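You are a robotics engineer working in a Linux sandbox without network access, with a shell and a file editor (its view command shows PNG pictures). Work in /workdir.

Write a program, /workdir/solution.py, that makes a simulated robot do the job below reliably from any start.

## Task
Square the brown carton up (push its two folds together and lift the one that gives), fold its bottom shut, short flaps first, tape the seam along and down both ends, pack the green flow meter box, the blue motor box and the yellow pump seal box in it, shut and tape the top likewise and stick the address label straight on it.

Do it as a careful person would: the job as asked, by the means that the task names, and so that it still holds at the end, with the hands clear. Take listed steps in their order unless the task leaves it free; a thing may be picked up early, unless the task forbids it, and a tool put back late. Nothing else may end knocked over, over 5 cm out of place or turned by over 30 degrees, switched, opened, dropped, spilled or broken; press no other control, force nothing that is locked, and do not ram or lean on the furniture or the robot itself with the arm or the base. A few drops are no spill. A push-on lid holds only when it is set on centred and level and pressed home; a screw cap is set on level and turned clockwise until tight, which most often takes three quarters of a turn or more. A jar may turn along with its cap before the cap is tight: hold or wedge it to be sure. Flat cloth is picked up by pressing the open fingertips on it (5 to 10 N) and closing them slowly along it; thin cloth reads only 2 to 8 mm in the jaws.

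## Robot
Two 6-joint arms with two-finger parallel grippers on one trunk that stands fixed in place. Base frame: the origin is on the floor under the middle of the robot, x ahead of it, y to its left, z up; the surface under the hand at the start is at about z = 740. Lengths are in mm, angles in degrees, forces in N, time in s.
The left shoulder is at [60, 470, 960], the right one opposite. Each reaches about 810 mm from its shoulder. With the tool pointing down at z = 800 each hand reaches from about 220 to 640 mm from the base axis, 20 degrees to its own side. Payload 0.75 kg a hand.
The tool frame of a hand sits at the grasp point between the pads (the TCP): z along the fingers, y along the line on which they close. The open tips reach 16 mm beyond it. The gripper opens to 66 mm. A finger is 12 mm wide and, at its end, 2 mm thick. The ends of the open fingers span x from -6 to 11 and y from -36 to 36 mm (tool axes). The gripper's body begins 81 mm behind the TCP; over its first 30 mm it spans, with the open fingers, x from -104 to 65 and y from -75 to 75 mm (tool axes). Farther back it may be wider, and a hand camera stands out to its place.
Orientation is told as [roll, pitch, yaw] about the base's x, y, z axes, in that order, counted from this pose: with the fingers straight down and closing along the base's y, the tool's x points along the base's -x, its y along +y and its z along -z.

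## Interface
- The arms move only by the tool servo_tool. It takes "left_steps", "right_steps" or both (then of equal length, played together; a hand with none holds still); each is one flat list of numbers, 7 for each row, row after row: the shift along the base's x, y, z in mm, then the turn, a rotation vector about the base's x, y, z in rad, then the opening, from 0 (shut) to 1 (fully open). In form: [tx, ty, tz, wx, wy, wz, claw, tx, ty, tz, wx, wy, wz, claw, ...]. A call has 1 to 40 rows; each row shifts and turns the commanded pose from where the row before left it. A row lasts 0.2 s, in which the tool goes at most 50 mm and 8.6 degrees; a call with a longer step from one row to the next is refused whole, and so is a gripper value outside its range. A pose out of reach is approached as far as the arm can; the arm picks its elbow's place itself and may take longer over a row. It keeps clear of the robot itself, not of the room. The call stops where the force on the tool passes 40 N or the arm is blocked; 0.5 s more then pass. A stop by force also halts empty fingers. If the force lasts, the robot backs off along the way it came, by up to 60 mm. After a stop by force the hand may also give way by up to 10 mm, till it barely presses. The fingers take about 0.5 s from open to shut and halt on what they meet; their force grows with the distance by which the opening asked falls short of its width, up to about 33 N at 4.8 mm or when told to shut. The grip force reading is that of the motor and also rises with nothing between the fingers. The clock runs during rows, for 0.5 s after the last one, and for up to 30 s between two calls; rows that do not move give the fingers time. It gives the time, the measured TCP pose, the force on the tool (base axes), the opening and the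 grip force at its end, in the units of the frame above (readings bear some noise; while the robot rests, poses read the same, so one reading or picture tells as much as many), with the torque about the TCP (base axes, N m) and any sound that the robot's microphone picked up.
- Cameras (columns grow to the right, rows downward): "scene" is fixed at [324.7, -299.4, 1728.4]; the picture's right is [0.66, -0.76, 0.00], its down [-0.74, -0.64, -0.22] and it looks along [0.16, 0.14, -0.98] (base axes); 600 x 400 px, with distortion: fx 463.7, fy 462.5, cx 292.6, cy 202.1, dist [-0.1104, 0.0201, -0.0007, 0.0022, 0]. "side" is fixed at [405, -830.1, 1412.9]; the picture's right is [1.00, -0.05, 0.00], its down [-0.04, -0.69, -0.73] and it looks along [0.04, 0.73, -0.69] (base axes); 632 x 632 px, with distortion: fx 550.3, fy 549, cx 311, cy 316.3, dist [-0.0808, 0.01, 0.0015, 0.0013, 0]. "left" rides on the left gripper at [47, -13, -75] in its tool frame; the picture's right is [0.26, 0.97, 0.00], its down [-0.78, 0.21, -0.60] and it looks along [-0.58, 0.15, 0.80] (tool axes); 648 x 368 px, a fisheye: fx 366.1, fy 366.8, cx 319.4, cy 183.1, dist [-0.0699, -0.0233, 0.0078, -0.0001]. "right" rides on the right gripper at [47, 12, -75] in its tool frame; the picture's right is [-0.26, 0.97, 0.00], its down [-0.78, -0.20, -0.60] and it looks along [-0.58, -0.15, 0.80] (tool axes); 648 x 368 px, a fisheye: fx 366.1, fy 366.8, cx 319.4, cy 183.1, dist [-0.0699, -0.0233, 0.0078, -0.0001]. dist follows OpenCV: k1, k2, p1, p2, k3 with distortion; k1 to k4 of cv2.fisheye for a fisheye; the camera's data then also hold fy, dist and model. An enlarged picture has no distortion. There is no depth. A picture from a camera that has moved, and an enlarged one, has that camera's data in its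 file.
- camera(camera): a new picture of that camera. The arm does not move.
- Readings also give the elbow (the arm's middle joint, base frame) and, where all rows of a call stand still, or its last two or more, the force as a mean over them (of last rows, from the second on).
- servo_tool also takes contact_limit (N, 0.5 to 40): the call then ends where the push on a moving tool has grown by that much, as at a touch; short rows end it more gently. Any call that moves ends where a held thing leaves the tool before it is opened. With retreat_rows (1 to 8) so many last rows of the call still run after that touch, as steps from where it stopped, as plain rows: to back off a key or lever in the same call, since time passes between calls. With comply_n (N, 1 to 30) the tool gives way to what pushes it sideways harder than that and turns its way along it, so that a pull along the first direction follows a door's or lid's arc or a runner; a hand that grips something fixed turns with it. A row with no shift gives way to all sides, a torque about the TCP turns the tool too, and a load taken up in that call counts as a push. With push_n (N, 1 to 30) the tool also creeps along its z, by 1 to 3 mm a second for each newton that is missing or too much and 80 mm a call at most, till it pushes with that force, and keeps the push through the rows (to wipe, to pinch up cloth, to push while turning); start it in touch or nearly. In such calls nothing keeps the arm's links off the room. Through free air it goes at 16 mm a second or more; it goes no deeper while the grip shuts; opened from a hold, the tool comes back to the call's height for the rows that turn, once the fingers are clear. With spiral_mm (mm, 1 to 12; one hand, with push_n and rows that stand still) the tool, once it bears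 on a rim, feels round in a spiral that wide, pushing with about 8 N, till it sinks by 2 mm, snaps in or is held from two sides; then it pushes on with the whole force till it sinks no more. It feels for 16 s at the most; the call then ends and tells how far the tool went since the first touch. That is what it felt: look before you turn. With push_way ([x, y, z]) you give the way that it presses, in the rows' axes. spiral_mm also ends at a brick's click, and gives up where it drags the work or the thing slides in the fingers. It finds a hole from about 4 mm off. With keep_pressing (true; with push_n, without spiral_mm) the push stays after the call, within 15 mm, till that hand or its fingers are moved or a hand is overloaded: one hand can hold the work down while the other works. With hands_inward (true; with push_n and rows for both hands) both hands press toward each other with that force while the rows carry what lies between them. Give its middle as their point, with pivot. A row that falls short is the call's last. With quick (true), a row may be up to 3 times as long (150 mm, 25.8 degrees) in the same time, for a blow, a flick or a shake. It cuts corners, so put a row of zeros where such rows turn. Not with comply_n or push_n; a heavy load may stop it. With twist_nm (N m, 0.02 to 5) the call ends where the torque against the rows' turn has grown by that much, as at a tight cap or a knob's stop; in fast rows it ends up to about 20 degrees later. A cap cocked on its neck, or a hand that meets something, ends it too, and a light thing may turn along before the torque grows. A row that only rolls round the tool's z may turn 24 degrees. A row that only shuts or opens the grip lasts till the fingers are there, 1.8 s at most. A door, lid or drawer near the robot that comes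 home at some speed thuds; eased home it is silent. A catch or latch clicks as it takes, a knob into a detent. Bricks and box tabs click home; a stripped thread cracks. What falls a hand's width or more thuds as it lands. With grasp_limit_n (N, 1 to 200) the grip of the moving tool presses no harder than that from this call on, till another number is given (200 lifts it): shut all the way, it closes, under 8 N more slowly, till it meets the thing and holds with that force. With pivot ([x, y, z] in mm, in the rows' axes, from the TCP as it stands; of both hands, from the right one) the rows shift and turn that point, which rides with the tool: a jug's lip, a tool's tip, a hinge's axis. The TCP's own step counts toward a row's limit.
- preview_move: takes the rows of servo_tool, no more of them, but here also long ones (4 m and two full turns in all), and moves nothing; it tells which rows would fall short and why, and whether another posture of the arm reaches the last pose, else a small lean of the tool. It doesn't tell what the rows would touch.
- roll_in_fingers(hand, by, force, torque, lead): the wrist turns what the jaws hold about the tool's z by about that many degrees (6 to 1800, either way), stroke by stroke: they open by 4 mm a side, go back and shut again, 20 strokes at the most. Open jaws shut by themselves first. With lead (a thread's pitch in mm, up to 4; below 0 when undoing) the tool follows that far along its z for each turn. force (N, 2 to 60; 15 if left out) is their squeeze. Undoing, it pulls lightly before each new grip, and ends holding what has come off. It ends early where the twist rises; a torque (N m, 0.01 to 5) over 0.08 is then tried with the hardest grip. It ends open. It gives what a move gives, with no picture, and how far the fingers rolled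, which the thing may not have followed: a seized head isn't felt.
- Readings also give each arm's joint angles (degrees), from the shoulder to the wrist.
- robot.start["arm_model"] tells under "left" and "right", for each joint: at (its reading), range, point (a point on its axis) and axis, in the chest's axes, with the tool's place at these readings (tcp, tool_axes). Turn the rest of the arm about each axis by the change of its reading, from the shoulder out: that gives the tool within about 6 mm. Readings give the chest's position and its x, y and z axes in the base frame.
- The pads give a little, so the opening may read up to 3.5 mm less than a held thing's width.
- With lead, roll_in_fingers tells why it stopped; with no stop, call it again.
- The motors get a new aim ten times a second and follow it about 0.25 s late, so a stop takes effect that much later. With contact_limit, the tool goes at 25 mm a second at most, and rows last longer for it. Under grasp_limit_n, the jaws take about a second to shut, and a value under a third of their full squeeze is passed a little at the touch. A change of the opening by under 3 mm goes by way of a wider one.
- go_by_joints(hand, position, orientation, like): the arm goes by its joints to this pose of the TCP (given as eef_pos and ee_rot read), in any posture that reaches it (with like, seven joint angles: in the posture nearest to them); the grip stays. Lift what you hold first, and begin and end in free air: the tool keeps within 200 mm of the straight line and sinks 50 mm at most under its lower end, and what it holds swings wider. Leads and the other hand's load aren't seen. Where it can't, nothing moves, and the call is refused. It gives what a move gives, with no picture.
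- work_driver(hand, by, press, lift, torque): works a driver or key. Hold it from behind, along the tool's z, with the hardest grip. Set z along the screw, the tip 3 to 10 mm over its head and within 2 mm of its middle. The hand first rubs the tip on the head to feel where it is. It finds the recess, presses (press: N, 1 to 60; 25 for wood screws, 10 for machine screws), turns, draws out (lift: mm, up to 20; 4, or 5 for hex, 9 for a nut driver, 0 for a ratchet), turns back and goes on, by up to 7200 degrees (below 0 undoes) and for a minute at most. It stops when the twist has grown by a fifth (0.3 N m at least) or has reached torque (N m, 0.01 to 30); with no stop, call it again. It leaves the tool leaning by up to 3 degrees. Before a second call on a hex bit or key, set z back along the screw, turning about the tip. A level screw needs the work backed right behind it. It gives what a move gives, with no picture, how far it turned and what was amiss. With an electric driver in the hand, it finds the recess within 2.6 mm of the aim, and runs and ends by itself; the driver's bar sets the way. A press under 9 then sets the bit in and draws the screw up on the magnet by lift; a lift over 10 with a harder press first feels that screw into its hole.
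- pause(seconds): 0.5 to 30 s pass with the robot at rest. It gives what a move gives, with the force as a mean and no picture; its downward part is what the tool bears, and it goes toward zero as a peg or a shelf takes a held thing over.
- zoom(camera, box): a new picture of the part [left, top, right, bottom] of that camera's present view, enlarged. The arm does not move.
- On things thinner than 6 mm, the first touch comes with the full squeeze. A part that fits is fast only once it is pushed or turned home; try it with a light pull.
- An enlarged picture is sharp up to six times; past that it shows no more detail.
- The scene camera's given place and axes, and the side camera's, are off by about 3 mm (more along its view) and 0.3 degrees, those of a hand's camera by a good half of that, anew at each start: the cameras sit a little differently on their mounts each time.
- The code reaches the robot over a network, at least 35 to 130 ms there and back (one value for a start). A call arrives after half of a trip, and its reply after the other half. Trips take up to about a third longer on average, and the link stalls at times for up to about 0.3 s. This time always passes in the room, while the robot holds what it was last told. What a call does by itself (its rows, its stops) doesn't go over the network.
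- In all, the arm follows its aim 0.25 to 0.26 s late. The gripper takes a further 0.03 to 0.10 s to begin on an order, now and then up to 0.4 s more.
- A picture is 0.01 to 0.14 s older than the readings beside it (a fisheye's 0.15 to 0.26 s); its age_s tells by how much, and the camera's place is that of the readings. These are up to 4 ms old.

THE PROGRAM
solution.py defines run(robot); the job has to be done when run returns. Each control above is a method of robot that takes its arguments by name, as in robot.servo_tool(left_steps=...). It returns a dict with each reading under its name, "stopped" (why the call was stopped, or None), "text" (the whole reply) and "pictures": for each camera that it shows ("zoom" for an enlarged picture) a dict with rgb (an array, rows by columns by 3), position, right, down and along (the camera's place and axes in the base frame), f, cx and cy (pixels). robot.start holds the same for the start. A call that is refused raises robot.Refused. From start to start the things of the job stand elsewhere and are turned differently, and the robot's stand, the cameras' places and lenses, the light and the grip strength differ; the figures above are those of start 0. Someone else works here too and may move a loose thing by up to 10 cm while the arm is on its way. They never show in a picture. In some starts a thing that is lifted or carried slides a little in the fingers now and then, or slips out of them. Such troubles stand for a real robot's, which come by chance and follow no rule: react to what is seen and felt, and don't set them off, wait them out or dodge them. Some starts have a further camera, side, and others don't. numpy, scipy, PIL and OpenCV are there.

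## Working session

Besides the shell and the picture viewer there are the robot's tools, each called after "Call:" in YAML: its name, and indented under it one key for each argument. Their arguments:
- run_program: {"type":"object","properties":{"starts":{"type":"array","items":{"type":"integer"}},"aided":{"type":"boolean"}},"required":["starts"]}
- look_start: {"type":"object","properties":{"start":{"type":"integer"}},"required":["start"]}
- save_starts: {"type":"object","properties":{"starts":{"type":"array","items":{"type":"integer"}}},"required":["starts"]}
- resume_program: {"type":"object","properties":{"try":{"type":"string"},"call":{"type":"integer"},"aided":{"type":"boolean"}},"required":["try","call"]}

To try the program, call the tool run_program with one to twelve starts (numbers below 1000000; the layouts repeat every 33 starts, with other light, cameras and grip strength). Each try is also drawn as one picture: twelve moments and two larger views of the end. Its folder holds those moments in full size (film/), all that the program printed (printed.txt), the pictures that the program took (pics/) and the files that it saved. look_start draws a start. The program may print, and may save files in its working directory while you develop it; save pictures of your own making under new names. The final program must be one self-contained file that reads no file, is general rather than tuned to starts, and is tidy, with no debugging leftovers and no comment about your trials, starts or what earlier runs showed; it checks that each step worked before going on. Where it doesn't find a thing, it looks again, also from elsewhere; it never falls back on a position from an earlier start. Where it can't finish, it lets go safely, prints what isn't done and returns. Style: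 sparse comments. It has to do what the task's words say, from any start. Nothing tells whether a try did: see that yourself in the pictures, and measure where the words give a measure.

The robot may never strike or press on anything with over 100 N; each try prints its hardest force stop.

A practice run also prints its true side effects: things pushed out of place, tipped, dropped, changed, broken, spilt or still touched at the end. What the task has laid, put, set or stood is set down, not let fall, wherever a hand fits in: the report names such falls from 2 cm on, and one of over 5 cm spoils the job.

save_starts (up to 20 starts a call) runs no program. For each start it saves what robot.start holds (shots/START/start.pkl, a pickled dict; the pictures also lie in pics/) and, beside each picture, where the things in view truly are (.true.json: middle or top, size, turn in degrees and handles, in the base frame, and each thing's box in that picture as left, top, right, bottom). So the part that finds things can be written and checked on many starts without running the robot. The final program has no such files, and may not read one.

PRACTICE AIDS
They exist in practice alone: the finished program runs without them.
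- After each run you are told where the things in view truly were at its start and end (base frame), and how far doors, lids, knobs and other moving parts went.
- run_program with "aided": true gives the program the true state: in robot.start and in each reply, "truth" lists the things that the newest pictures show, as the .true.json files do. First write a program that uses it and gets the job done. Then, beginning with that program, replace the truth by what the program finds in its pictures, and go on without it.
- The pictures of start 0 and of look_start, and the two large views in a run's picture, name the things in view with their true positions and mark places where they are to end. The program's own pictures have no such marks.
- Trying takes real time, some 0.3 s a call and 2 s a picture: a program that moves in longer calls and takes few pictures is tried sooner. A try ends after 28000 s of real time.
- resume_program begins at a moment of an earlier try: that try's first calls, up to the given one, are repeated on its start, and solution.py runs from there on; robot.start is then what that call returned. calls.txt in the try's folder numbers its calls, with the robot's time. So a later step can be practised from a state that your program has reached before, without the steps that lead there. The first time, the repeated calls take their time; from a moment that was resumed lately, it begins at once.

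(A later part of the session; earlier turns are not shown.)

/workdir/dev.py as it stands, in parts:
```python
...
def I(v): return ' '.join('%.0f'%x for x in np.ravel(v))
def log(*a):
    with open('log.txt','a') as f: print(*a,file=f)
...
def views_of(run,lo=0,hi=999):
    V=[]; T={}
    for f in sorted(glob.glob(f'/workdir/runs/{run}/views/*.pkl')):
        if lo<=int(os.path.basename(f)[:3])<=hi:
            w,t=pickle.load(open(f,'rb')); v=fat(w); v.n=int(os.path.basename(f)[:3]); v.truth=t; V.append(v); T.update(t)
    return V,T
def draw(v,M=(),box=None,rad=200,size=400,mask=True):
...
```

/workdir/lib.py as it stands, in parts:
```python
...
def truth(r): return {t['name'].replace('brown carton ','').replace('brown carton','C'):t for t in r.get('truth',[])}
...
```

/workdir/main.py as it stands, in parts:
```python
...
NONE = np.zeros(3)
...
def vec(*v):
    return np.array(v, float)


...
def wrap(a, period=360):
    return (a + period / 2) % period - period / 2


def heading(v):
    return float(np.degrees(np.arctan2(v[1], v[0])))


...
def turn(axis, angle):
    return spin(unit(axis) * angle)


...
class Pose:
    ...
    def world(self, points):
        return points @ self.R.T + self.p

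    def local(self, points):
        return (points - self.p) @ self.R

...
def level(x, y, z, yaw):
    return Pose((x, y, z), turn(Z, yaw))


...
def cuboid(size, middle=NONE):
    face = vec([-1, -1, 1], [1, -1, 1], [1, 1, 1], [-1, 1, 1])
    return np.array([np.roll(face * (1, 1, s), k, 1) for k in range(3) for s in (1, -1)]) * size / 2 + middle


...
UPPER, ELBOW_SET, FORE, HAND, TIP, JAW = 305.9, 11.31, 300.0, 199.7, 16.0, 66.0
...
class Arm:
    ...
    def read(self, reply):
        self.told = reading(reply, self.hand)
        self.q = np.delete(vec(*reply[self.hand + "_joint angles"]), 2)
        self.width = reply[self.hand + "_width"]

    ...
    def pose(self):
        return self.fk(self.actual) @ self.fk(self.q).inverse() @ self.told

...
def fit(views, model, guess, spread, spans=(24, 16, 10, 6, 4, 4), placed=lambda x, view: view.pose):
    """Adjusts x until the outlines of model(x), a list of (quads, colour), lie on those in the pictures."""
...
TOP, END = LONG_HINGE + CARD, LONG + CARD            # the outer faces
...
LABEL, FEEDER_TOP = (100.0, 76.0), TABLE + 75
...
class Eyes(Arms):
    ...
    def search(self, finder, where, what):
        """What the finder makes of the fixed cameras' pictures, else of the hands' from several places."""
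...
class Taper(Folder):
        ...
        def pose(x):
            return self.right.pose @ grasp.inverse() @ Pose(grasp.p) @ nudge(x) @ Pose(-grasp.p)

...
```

View /workdir/v/a.png

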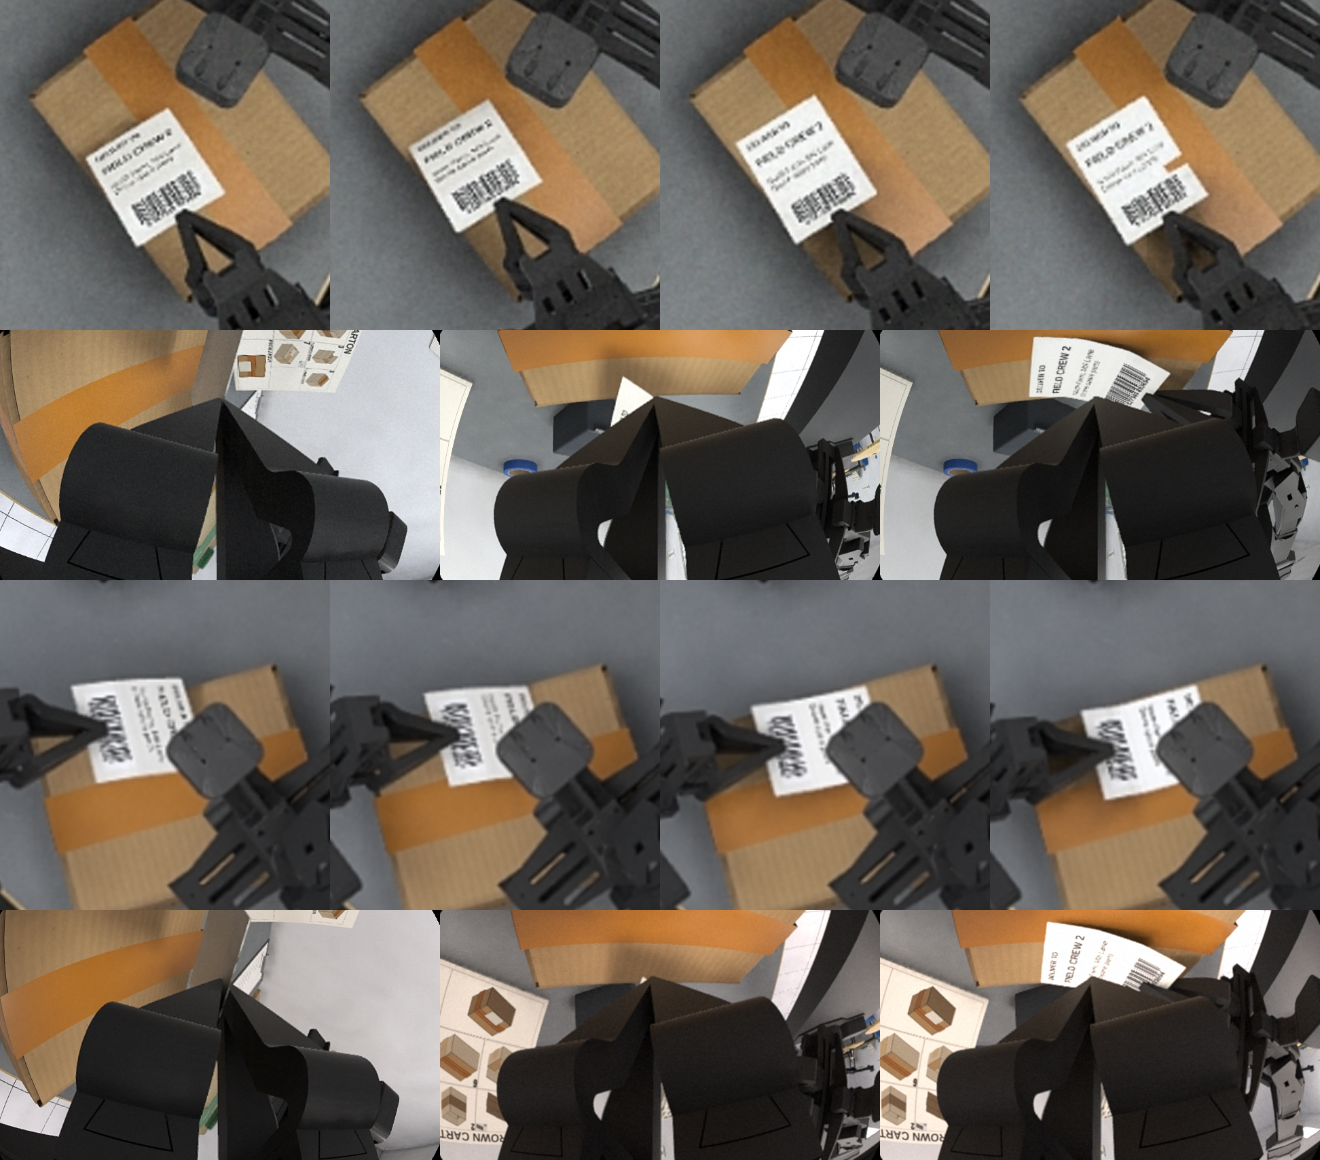

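```bash
cd /workdir; cat src/c_sight.py | sed -n 1,176p; cat sub.py
```

```text
# ---------------------------------------------------------------- pictures

# hue, its tolerance, and the strengths of colour between which a pixel begins to count and counts fully
COLOURS = {"brown": (-58, 15, 0, 0.37), "tape": (-59, 12, 0.44, 0.68), "yellow": (-82, 13, 0, 0.8),
           "green": (-147, 28, 0, 0.7), "blue": (133, 25, 0, 0.55), "red": (-6, 22, 0, 0.75)}
RIM = np.linspace(0, 1, 11)[:, None]
Fit = namedtuple("Fit", "x share length")


def camera_pose(picture):
    return Pose(picture["position"], axes(vec(*picture["along"]), vec(*picture["down"])))


def ramp(value, low, high):
    return np.clip((value - low) / (high - low), 0, 1)


def sample(image, uv):
    uv = uv.astype(np.float32)
    return cv2.remap(image, uv[..., 0], uv[..., 1], cv2.INTER_LINEAR, borderValue=np.nan)


def grey_of(rgb):
    """The colour cast and the brightness of the grey that fills most of a picture."""
    p = rgb.reshape(-1, 3)[::7] + 8.0
    tint, cast = np.log(p[:, ::2] / p[:, 1:2]), np.zeros(2)
    for radius in (0.2, 0.12, 0.08, 0.05):
        grey = (p[:, 1] > 50) & (p.max(1) < 250) & (np.linalg.norm(tint - cast, axis=1) < radius)
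        if grey.sum() < 50:
            return cast, np.median(p[:, 1])
        cast = np.median(tint[grey], 0)
    return cast, np.percentile(p[grey, 1], 60)


class View:
    def __init__(self, name, picture, grey=None):
        self.name, self.data, self.told = name, picture, camera_pose(picture)
        self.pose, self.grey, self.maps = self.told, grey or grey_of(picture["rgb"]), {}
        p = cv2.GaussianBlur(picture["rgb"].astype(np.float32), (0, 0), 0.7) + 8
        tint = np.log(p[..., ::2] / p[..., 1:2]) - self.grey[0]
        self.hue, self.strength = np.degrees(np.arctan2(tint[..., 1], tint[..., 0])), np.linalg.norm(tint, axis=-1)
        self.light = (p[..., 1] / self.grey[1]).astype(np.float32)
        self.clear = np.ones_like(self.light)

    def map(self, colour):
        if colour not in self.maps:
            if colour == "white":
                m = ramp(self.light, 1.1, 1.7) * ramp(self.strength, 0.3, 0.15)
            else:
                hue, tolerance, low, high = COLOURS[colour]
                m = ramp(self.strength, low, high) * ramp(np.abs(wrap(self.hue - hue)), tolerance + 4, tolerance - 4)
            if colour in BOXES:
                printed = np.maximum(m, self.map("white") * cv2.dilate(m, np.ones((25, 25))))
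                m = cv2.morphologyEx(printed, cv2.MORPH_CLOSE, np.ones((5, 5)))
            self.maps[colour] = m.astype(np.float32)
        return self.maps[colour]

    def project(self, points, pose=None):
        q, d = (pose or self.pose).local(points), self.data
        r = np.hypot(q[..., 0], q[..., 1]) + 1e-9
        angle = np.arctan2(r, q[..., 2])
        if d.get("model") == "fisheye":
            t = np.minimum(angle, 1.25)
            out = t * np.polyval([*d["dist"][::-1], 1], t * t) + angle - t
        else:
            out = np.tan(np.minimum(angle, 1.0))
        x, y = q[..., 0] / r * out, q[..., 1] / r * out
        if d.get("model") == "radial":
            k1, k2, p1, p2, k3 = d["dist"]
            s = np.polyval([k3, k2, k1, 1], out ** 2)
            x, y = (x * s + 2 * p1 * x * y + p2 * (out ** 2 + 2 * x * x),
                    y * s + 2 * p2 * x * y + p1 * (out ** 2 + 2 * y * y))
        return np.stack([d["cx"] + d["f"] * x, d["cy"] + d.get("fy", d["f"]) * y], -1)

    def hide(self, points):
        points = points[self.pose.local(points)[:, 2] > 15]
        if len(points) > 2:
            hull = cv2.convexHull(self.project(points).astype(np.int32))
            cv2.fillConvexPoly(self.clear, hull, 0)
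            cv2.polylines(self.clear, [hull], True, 0, 5)

    def at(self, colour, points):
        """How much of the colour shows at these points; nan where they are not in sight."""
        uv = self.project(points)
        return np.where(sample(self.clear, uv) > 0.5, sample(self.map(colour), uv), np.nan)


def seen(views, colour, points):
    values = np.array([view.at(colour, points) for view in views])
    count = np.isfinite(values).sum(0)
    return np.where(count > 0, np.nansum(values, 0) / np.maximum(count, 1), np.nan)


def grid(xs, ys, z):
    return np.stack(np.meshgrid(xs, ys, [z], indexing="ij"), -1)[:, :, 0].astype(float)


def blobs(views, colour, z, close):
    """Patches of a colour in the plane at height z, the largest first, as (area, middle, sides, yaw)."""
    points = grid(np.arange(190, 730, 3), np.arange(-850, 520, 3), z)
    mask = (np.nan_to_num(seen(views, colour, points)) > 0.55).astype(np.uint8)
    mask = cv2.morphologyEx(mask, cv2.MORPH_CLOSE, np.ones((close, close), np.uint8))
    mask = cv2.morphologyEx(mask, cv2.MORPH_OPEN, np.ones((3, 3), np.uint8))
    found = []
    for contour in cv2.findContours(mask, cv2.RETR_EXTERNAL, cv2.CHAIN_APPROX_NONE)[0]:
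        middle, sides, yaw = cv2.minAreaRect(points[contour[:, 0, 1], contour[:, 0, 0], :2].astype(np.float32))
        found.append((cv2.contourArea(contour) * 9, middle, sorted(sides)[::-1], yaw + 90 * (sides[1] > sides[0])))
    return sorted(found, reverse=True)


def rims(quads):
    return quads[:, :, None] * (1 - RIM) + np.roll(quads, -1, 1)[:, :, None] * RIM


def outline(view, pose, quads, colour, span):
    """Matches a model's outline with the nearest border of its colour, within span millimetres."""
    points = rims(quads)
    uv = view.project(points, pose)
    mask = np.zeros_like(view.light)
    for polygon in uv.reshape(len(quads), -1, 2):
        cv2.fillPoly(mask, [(polygon * 8).astype(np.int32)], 1, shift=3)
    along = np.gradient(uv, axis=2)
    length = np.linalg.norm(along, axis=-1) + 1e-9
    normal = along[..., ::-1] * (1, -1) / length[..., None]
    normal *= np.sign(((uv - uv.mean((1, 2), keepdims=True)) * normal).sum(-1))[..., None]
    scale = np.linalg.norm(points - pose.p, axis=-1).ravel() / view.data["f"]
    uv, normal = uv.reshape(-1, 2), normal.reshape(-1, 2)
    across = uv[:, None] + normal[:, None] * vec(-2.5, 2.2)[:, None]
    inside, outside = sample(mask, across).T
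    usable = (inside > 0.5) & (outside < 0.3) & (sample(view.clear, across).min(1) > 0.5)
    i = np.flatnonzero(usable & np.tile((RIM[:, 0] > 0) & (RIM[:, 0] < 1), len(quads) * 4))
    if not len(i):
        return None
    step, k = np.maximum(0.5, span / scale[i] / 12), np.arange(-12, 13)
    line = uv[i, None] + normal[i, None] * (np.arange(-16, 17) * step[:, None])[..., None]
    shade = sample(view.map(colour), line)
    drop = np.nan_to_num(sum(shade[:, 4 - j:29 - j] - shade[:, 4 + j:29 + j] for j in range(1, 5)) / 4)
    drop = np.maximum(drop, 0) * (sample(view.clear, line)[:, 6:31] > 0.5)
    best = np.argmax(drop * (1 - (k / 17) ** 2), 1)
    top = drop[np.arange(len(i)), best]
    peak = np.maximum(drop - 0.6 * top[:, None], 0) * (np.abs(np.arange(25) - best[:, None]) < 4) + 1e-9 * (k == 0)
    border = uv[i] + normal[i] * (peak @ k / peak.sum(1) * step)[:, None]
    return i, normal[i] * scale[i, None], border, ramp(top, 0.2, 0.45), length.ravel()[i] * scale[i]


def fit(views, model, guess, spread, spans=(24, 16, 10, 6, 4, 4), placed=lambda x, view: view.pose):
    """Adjusts x until the outlines of model(x), a list of (quads, colour), lie on those in the pictures."""
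    n, blur = len(guess), np.eye(len(views)) * 0.5      # pixels by which colours may spread in each picture
    guess, spread, state = np.array(guess, float), np.array(spread, float), np.zeros(n + len(views))
    for span in spans:
        trials = guess + (state[:n] + np.eye(n + 1, n, -1) * 0.02) * spread
        models = [[(rims(quads).reshape(-1, 3), quads, colour) for quads, colour in model(t)] for t in trials]
        matches = []
        for view, spreading in zip(views, blur):
            poses = [placed(t, view) for t in trials]
            for part, (_, quads, colour) in enumerate(models[0]):
                match = outline(view, poses[0], quads, colour, span)
                if match:
                    i, normal, border, weight, length = match
                    local = np.array([pose.local(m[part][0][i]) for pose, m in zip(poses, models)])
                    errors = ((view.project(local, Pose(NONE)) - border) * normal).sum(-1)
                    growth = np.outer(spreading, np.linalg.norm(normal, axis=1))
                    matches.append(np.vstack([errors[0] + state[n:] @ growth, weight, length,
                                              (errors[1:] - errors[0]) / 0.02, growth]))
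        if not matches:
            return Fit(trials[0], 0.0, 0.0)
        (start, weight, length), slope = np.split(np.hstack(matches), [3])
        step, soft = np.zeros(len(state)), span / 3.5
        for _ in range(5):
            error = start + step @ slope
            weighted = slope * weight * length / 8 / (1 + (error / soft) ** 2) ** 2 / max(soft, 1.5) ** 2
            step = np.linalg.solve(weighted @ slope.T + np.eye(len(state)), -weighted @ start - state)
        state += step
    good = length @ ((weight > 0.3) & (np.abs(error) < 3))
    return Fit(guess + state[:n] * spread, good / length.sum(), good)
def sub(p,a,b,n=1):
    p='/workdir/src/'+[f for f in __import__('os').listdir('/workdir/src') if f[0]==p][0]
    s=open(p).read(); assert a in s,(p,a); open(p,'w').write(s.replace(a,b) if n==0 else s.replace(a,b,n))
def between(p,a,b,new):
    p='/workdir/src/'+[f for f in __import__('os').listdir('/workdir/src') if f[0]==p][0]
    s=open(p).read(); i=s.index(a); j=s.index(b,i) if b else len(s); open(p,'w').write(s[:i]+new+s[j:])
```

```bash
cd /workdir; cat > t45.py <<'E'
from dev import *
import re
def hang(pinch,x):
    return pinch@level(x[0],x[1],0,x[2])@Pose(NONE,turn(Y,x[3]))@Pose((35,0,0))
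ims=[]
for st in (0,2,6,8,9,13,17,20,23):
    n0=int(re.search(r'MARK tape2 (\d+)',open(f'runs/080_start{st}/log.txt').read())[1])
    V,T=views_of(f'080_start{st}',n0,999)
    H=[v for v in V if 'left' in v.est['held']][:2]
    hold=H[0].est['held']['left'][1]; L=H[0].est['left']
    yaw=heading(L.w)-hold[0]; pinch=level(*L(0,0,TIP),yaw)
    tl=[t for v in H for k,t in v.truth.items() if 'label' in k and 'feeder' not in k][0]
    o=[]
    for some in (H,[max(H,key=lambda v:v.pose.p[2])]):
        f=fit(some,lambda x:[(hang(pinch,x).world(cuboid((*LABEL,0))[:1]),'white')],(0,0,0,43),(6,8,10,4))
        o.append('%.2f %3.0f %s'%(f.share,f.length,I(f.x)))
    ims.append(draw(some[0],[(hang(pinch,f.x).world(cuboid((*LABEL,0))[:1]),0)],pinch.p,110,300))
    E=V[-2:]; c=E[0].est['carton']; top=[max(E,key=lambda v:v.pose.p[2])]
    g=fit(top,lambda x:[((c@level(x[0],x[1],TOP,x[2])).world(cuboid((*LABEL,0))[:1]),'white')],(0,38,0),(15,15,10))
    te=[t for v in E for k,t in v.truth.items() if 'label' in k and 'feeder' not in k][0]
    print(st,hold,o,'true',I(pinch.local(vec(*tl['centre']))),'%.1f'%wrap(tl['yaw']-yaw,90),'| end %.2f %.0f'%(g.share,g.length),I(g.x),'true',I(c.local(vec(*te['centre']))[:2]),'%.1f'%wrap(te['yaw']-c.yaw,90))
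cv2.imwrite('v/a.png',np.vstack([np.hstack(ims[:4]),np.hstack(ims[4:8])]))
E
./py t45.py
```

```text
0 (0, 1) ['0.83 110 1 3 3 42', '0.83 110 1 3 3 42'] true 25 1 -20 -0.4 | end 1.00 314 -7 38 1 true -5 35 0.5
2 (0, 1) ['1.00 208 0 4 -0 37', '1.00 208 0 4 -0 37'] true 28 2 -22 -0.6 | end 1.00 314 -3 41 -0 true -2 39 -0.3
6 (0, 1) ['1.00 304 0 1 0 37', '1.00 233 0 1 -0 37'] true 26 3 -23 0.4 | end 1.00 320 -2 38 0 true -4 39 1.0
8 (0, 1) ['1.00 202 1 2 1 39', '1.00 119 -0 2 2 40'] true 24 5 -23 0.9 | end 1.00 309 -1 39 0 true -5 44 0.2
9 (0, 1) ['0.97 318 5 6 -2 38', '1.00 240 5 6 -1 37'] true 30 1 -28 -1.2 | end 1.00 319 4 44 -1 true 1 40 -1.1
13 (0, 1) ['1.00 170 -2 -4 3 39', '1.00 105 -3 -3 3 41'] true 22 -6 -23 -0.7 | end 1.00 311 -2 34 -0 true -6 32 -0.7
17 (-12, 1) ['0.65 187 3 3 2 40', '0.92 187 3 3 2 40'] true 26 3 -23 -2.7 | end 1.00 316 -3 38 -2 true -7 37 -2.9
20 (0, 1) ['0.93 203 1 2 -0 40', '1.00 191 -1 2 0 38'] true 28 2 -24 0.0 | end 1.00 310 -5 39 0 true -3 38 -0.5
23 (0, 1) ['0.86 232 -2 -2 -1 38', '0.70 145 1 -2 -0 42'] true 27 -3 -21 -0.2 | end 1.00 316 -6 36 -0 true -2 34 -0.4
```

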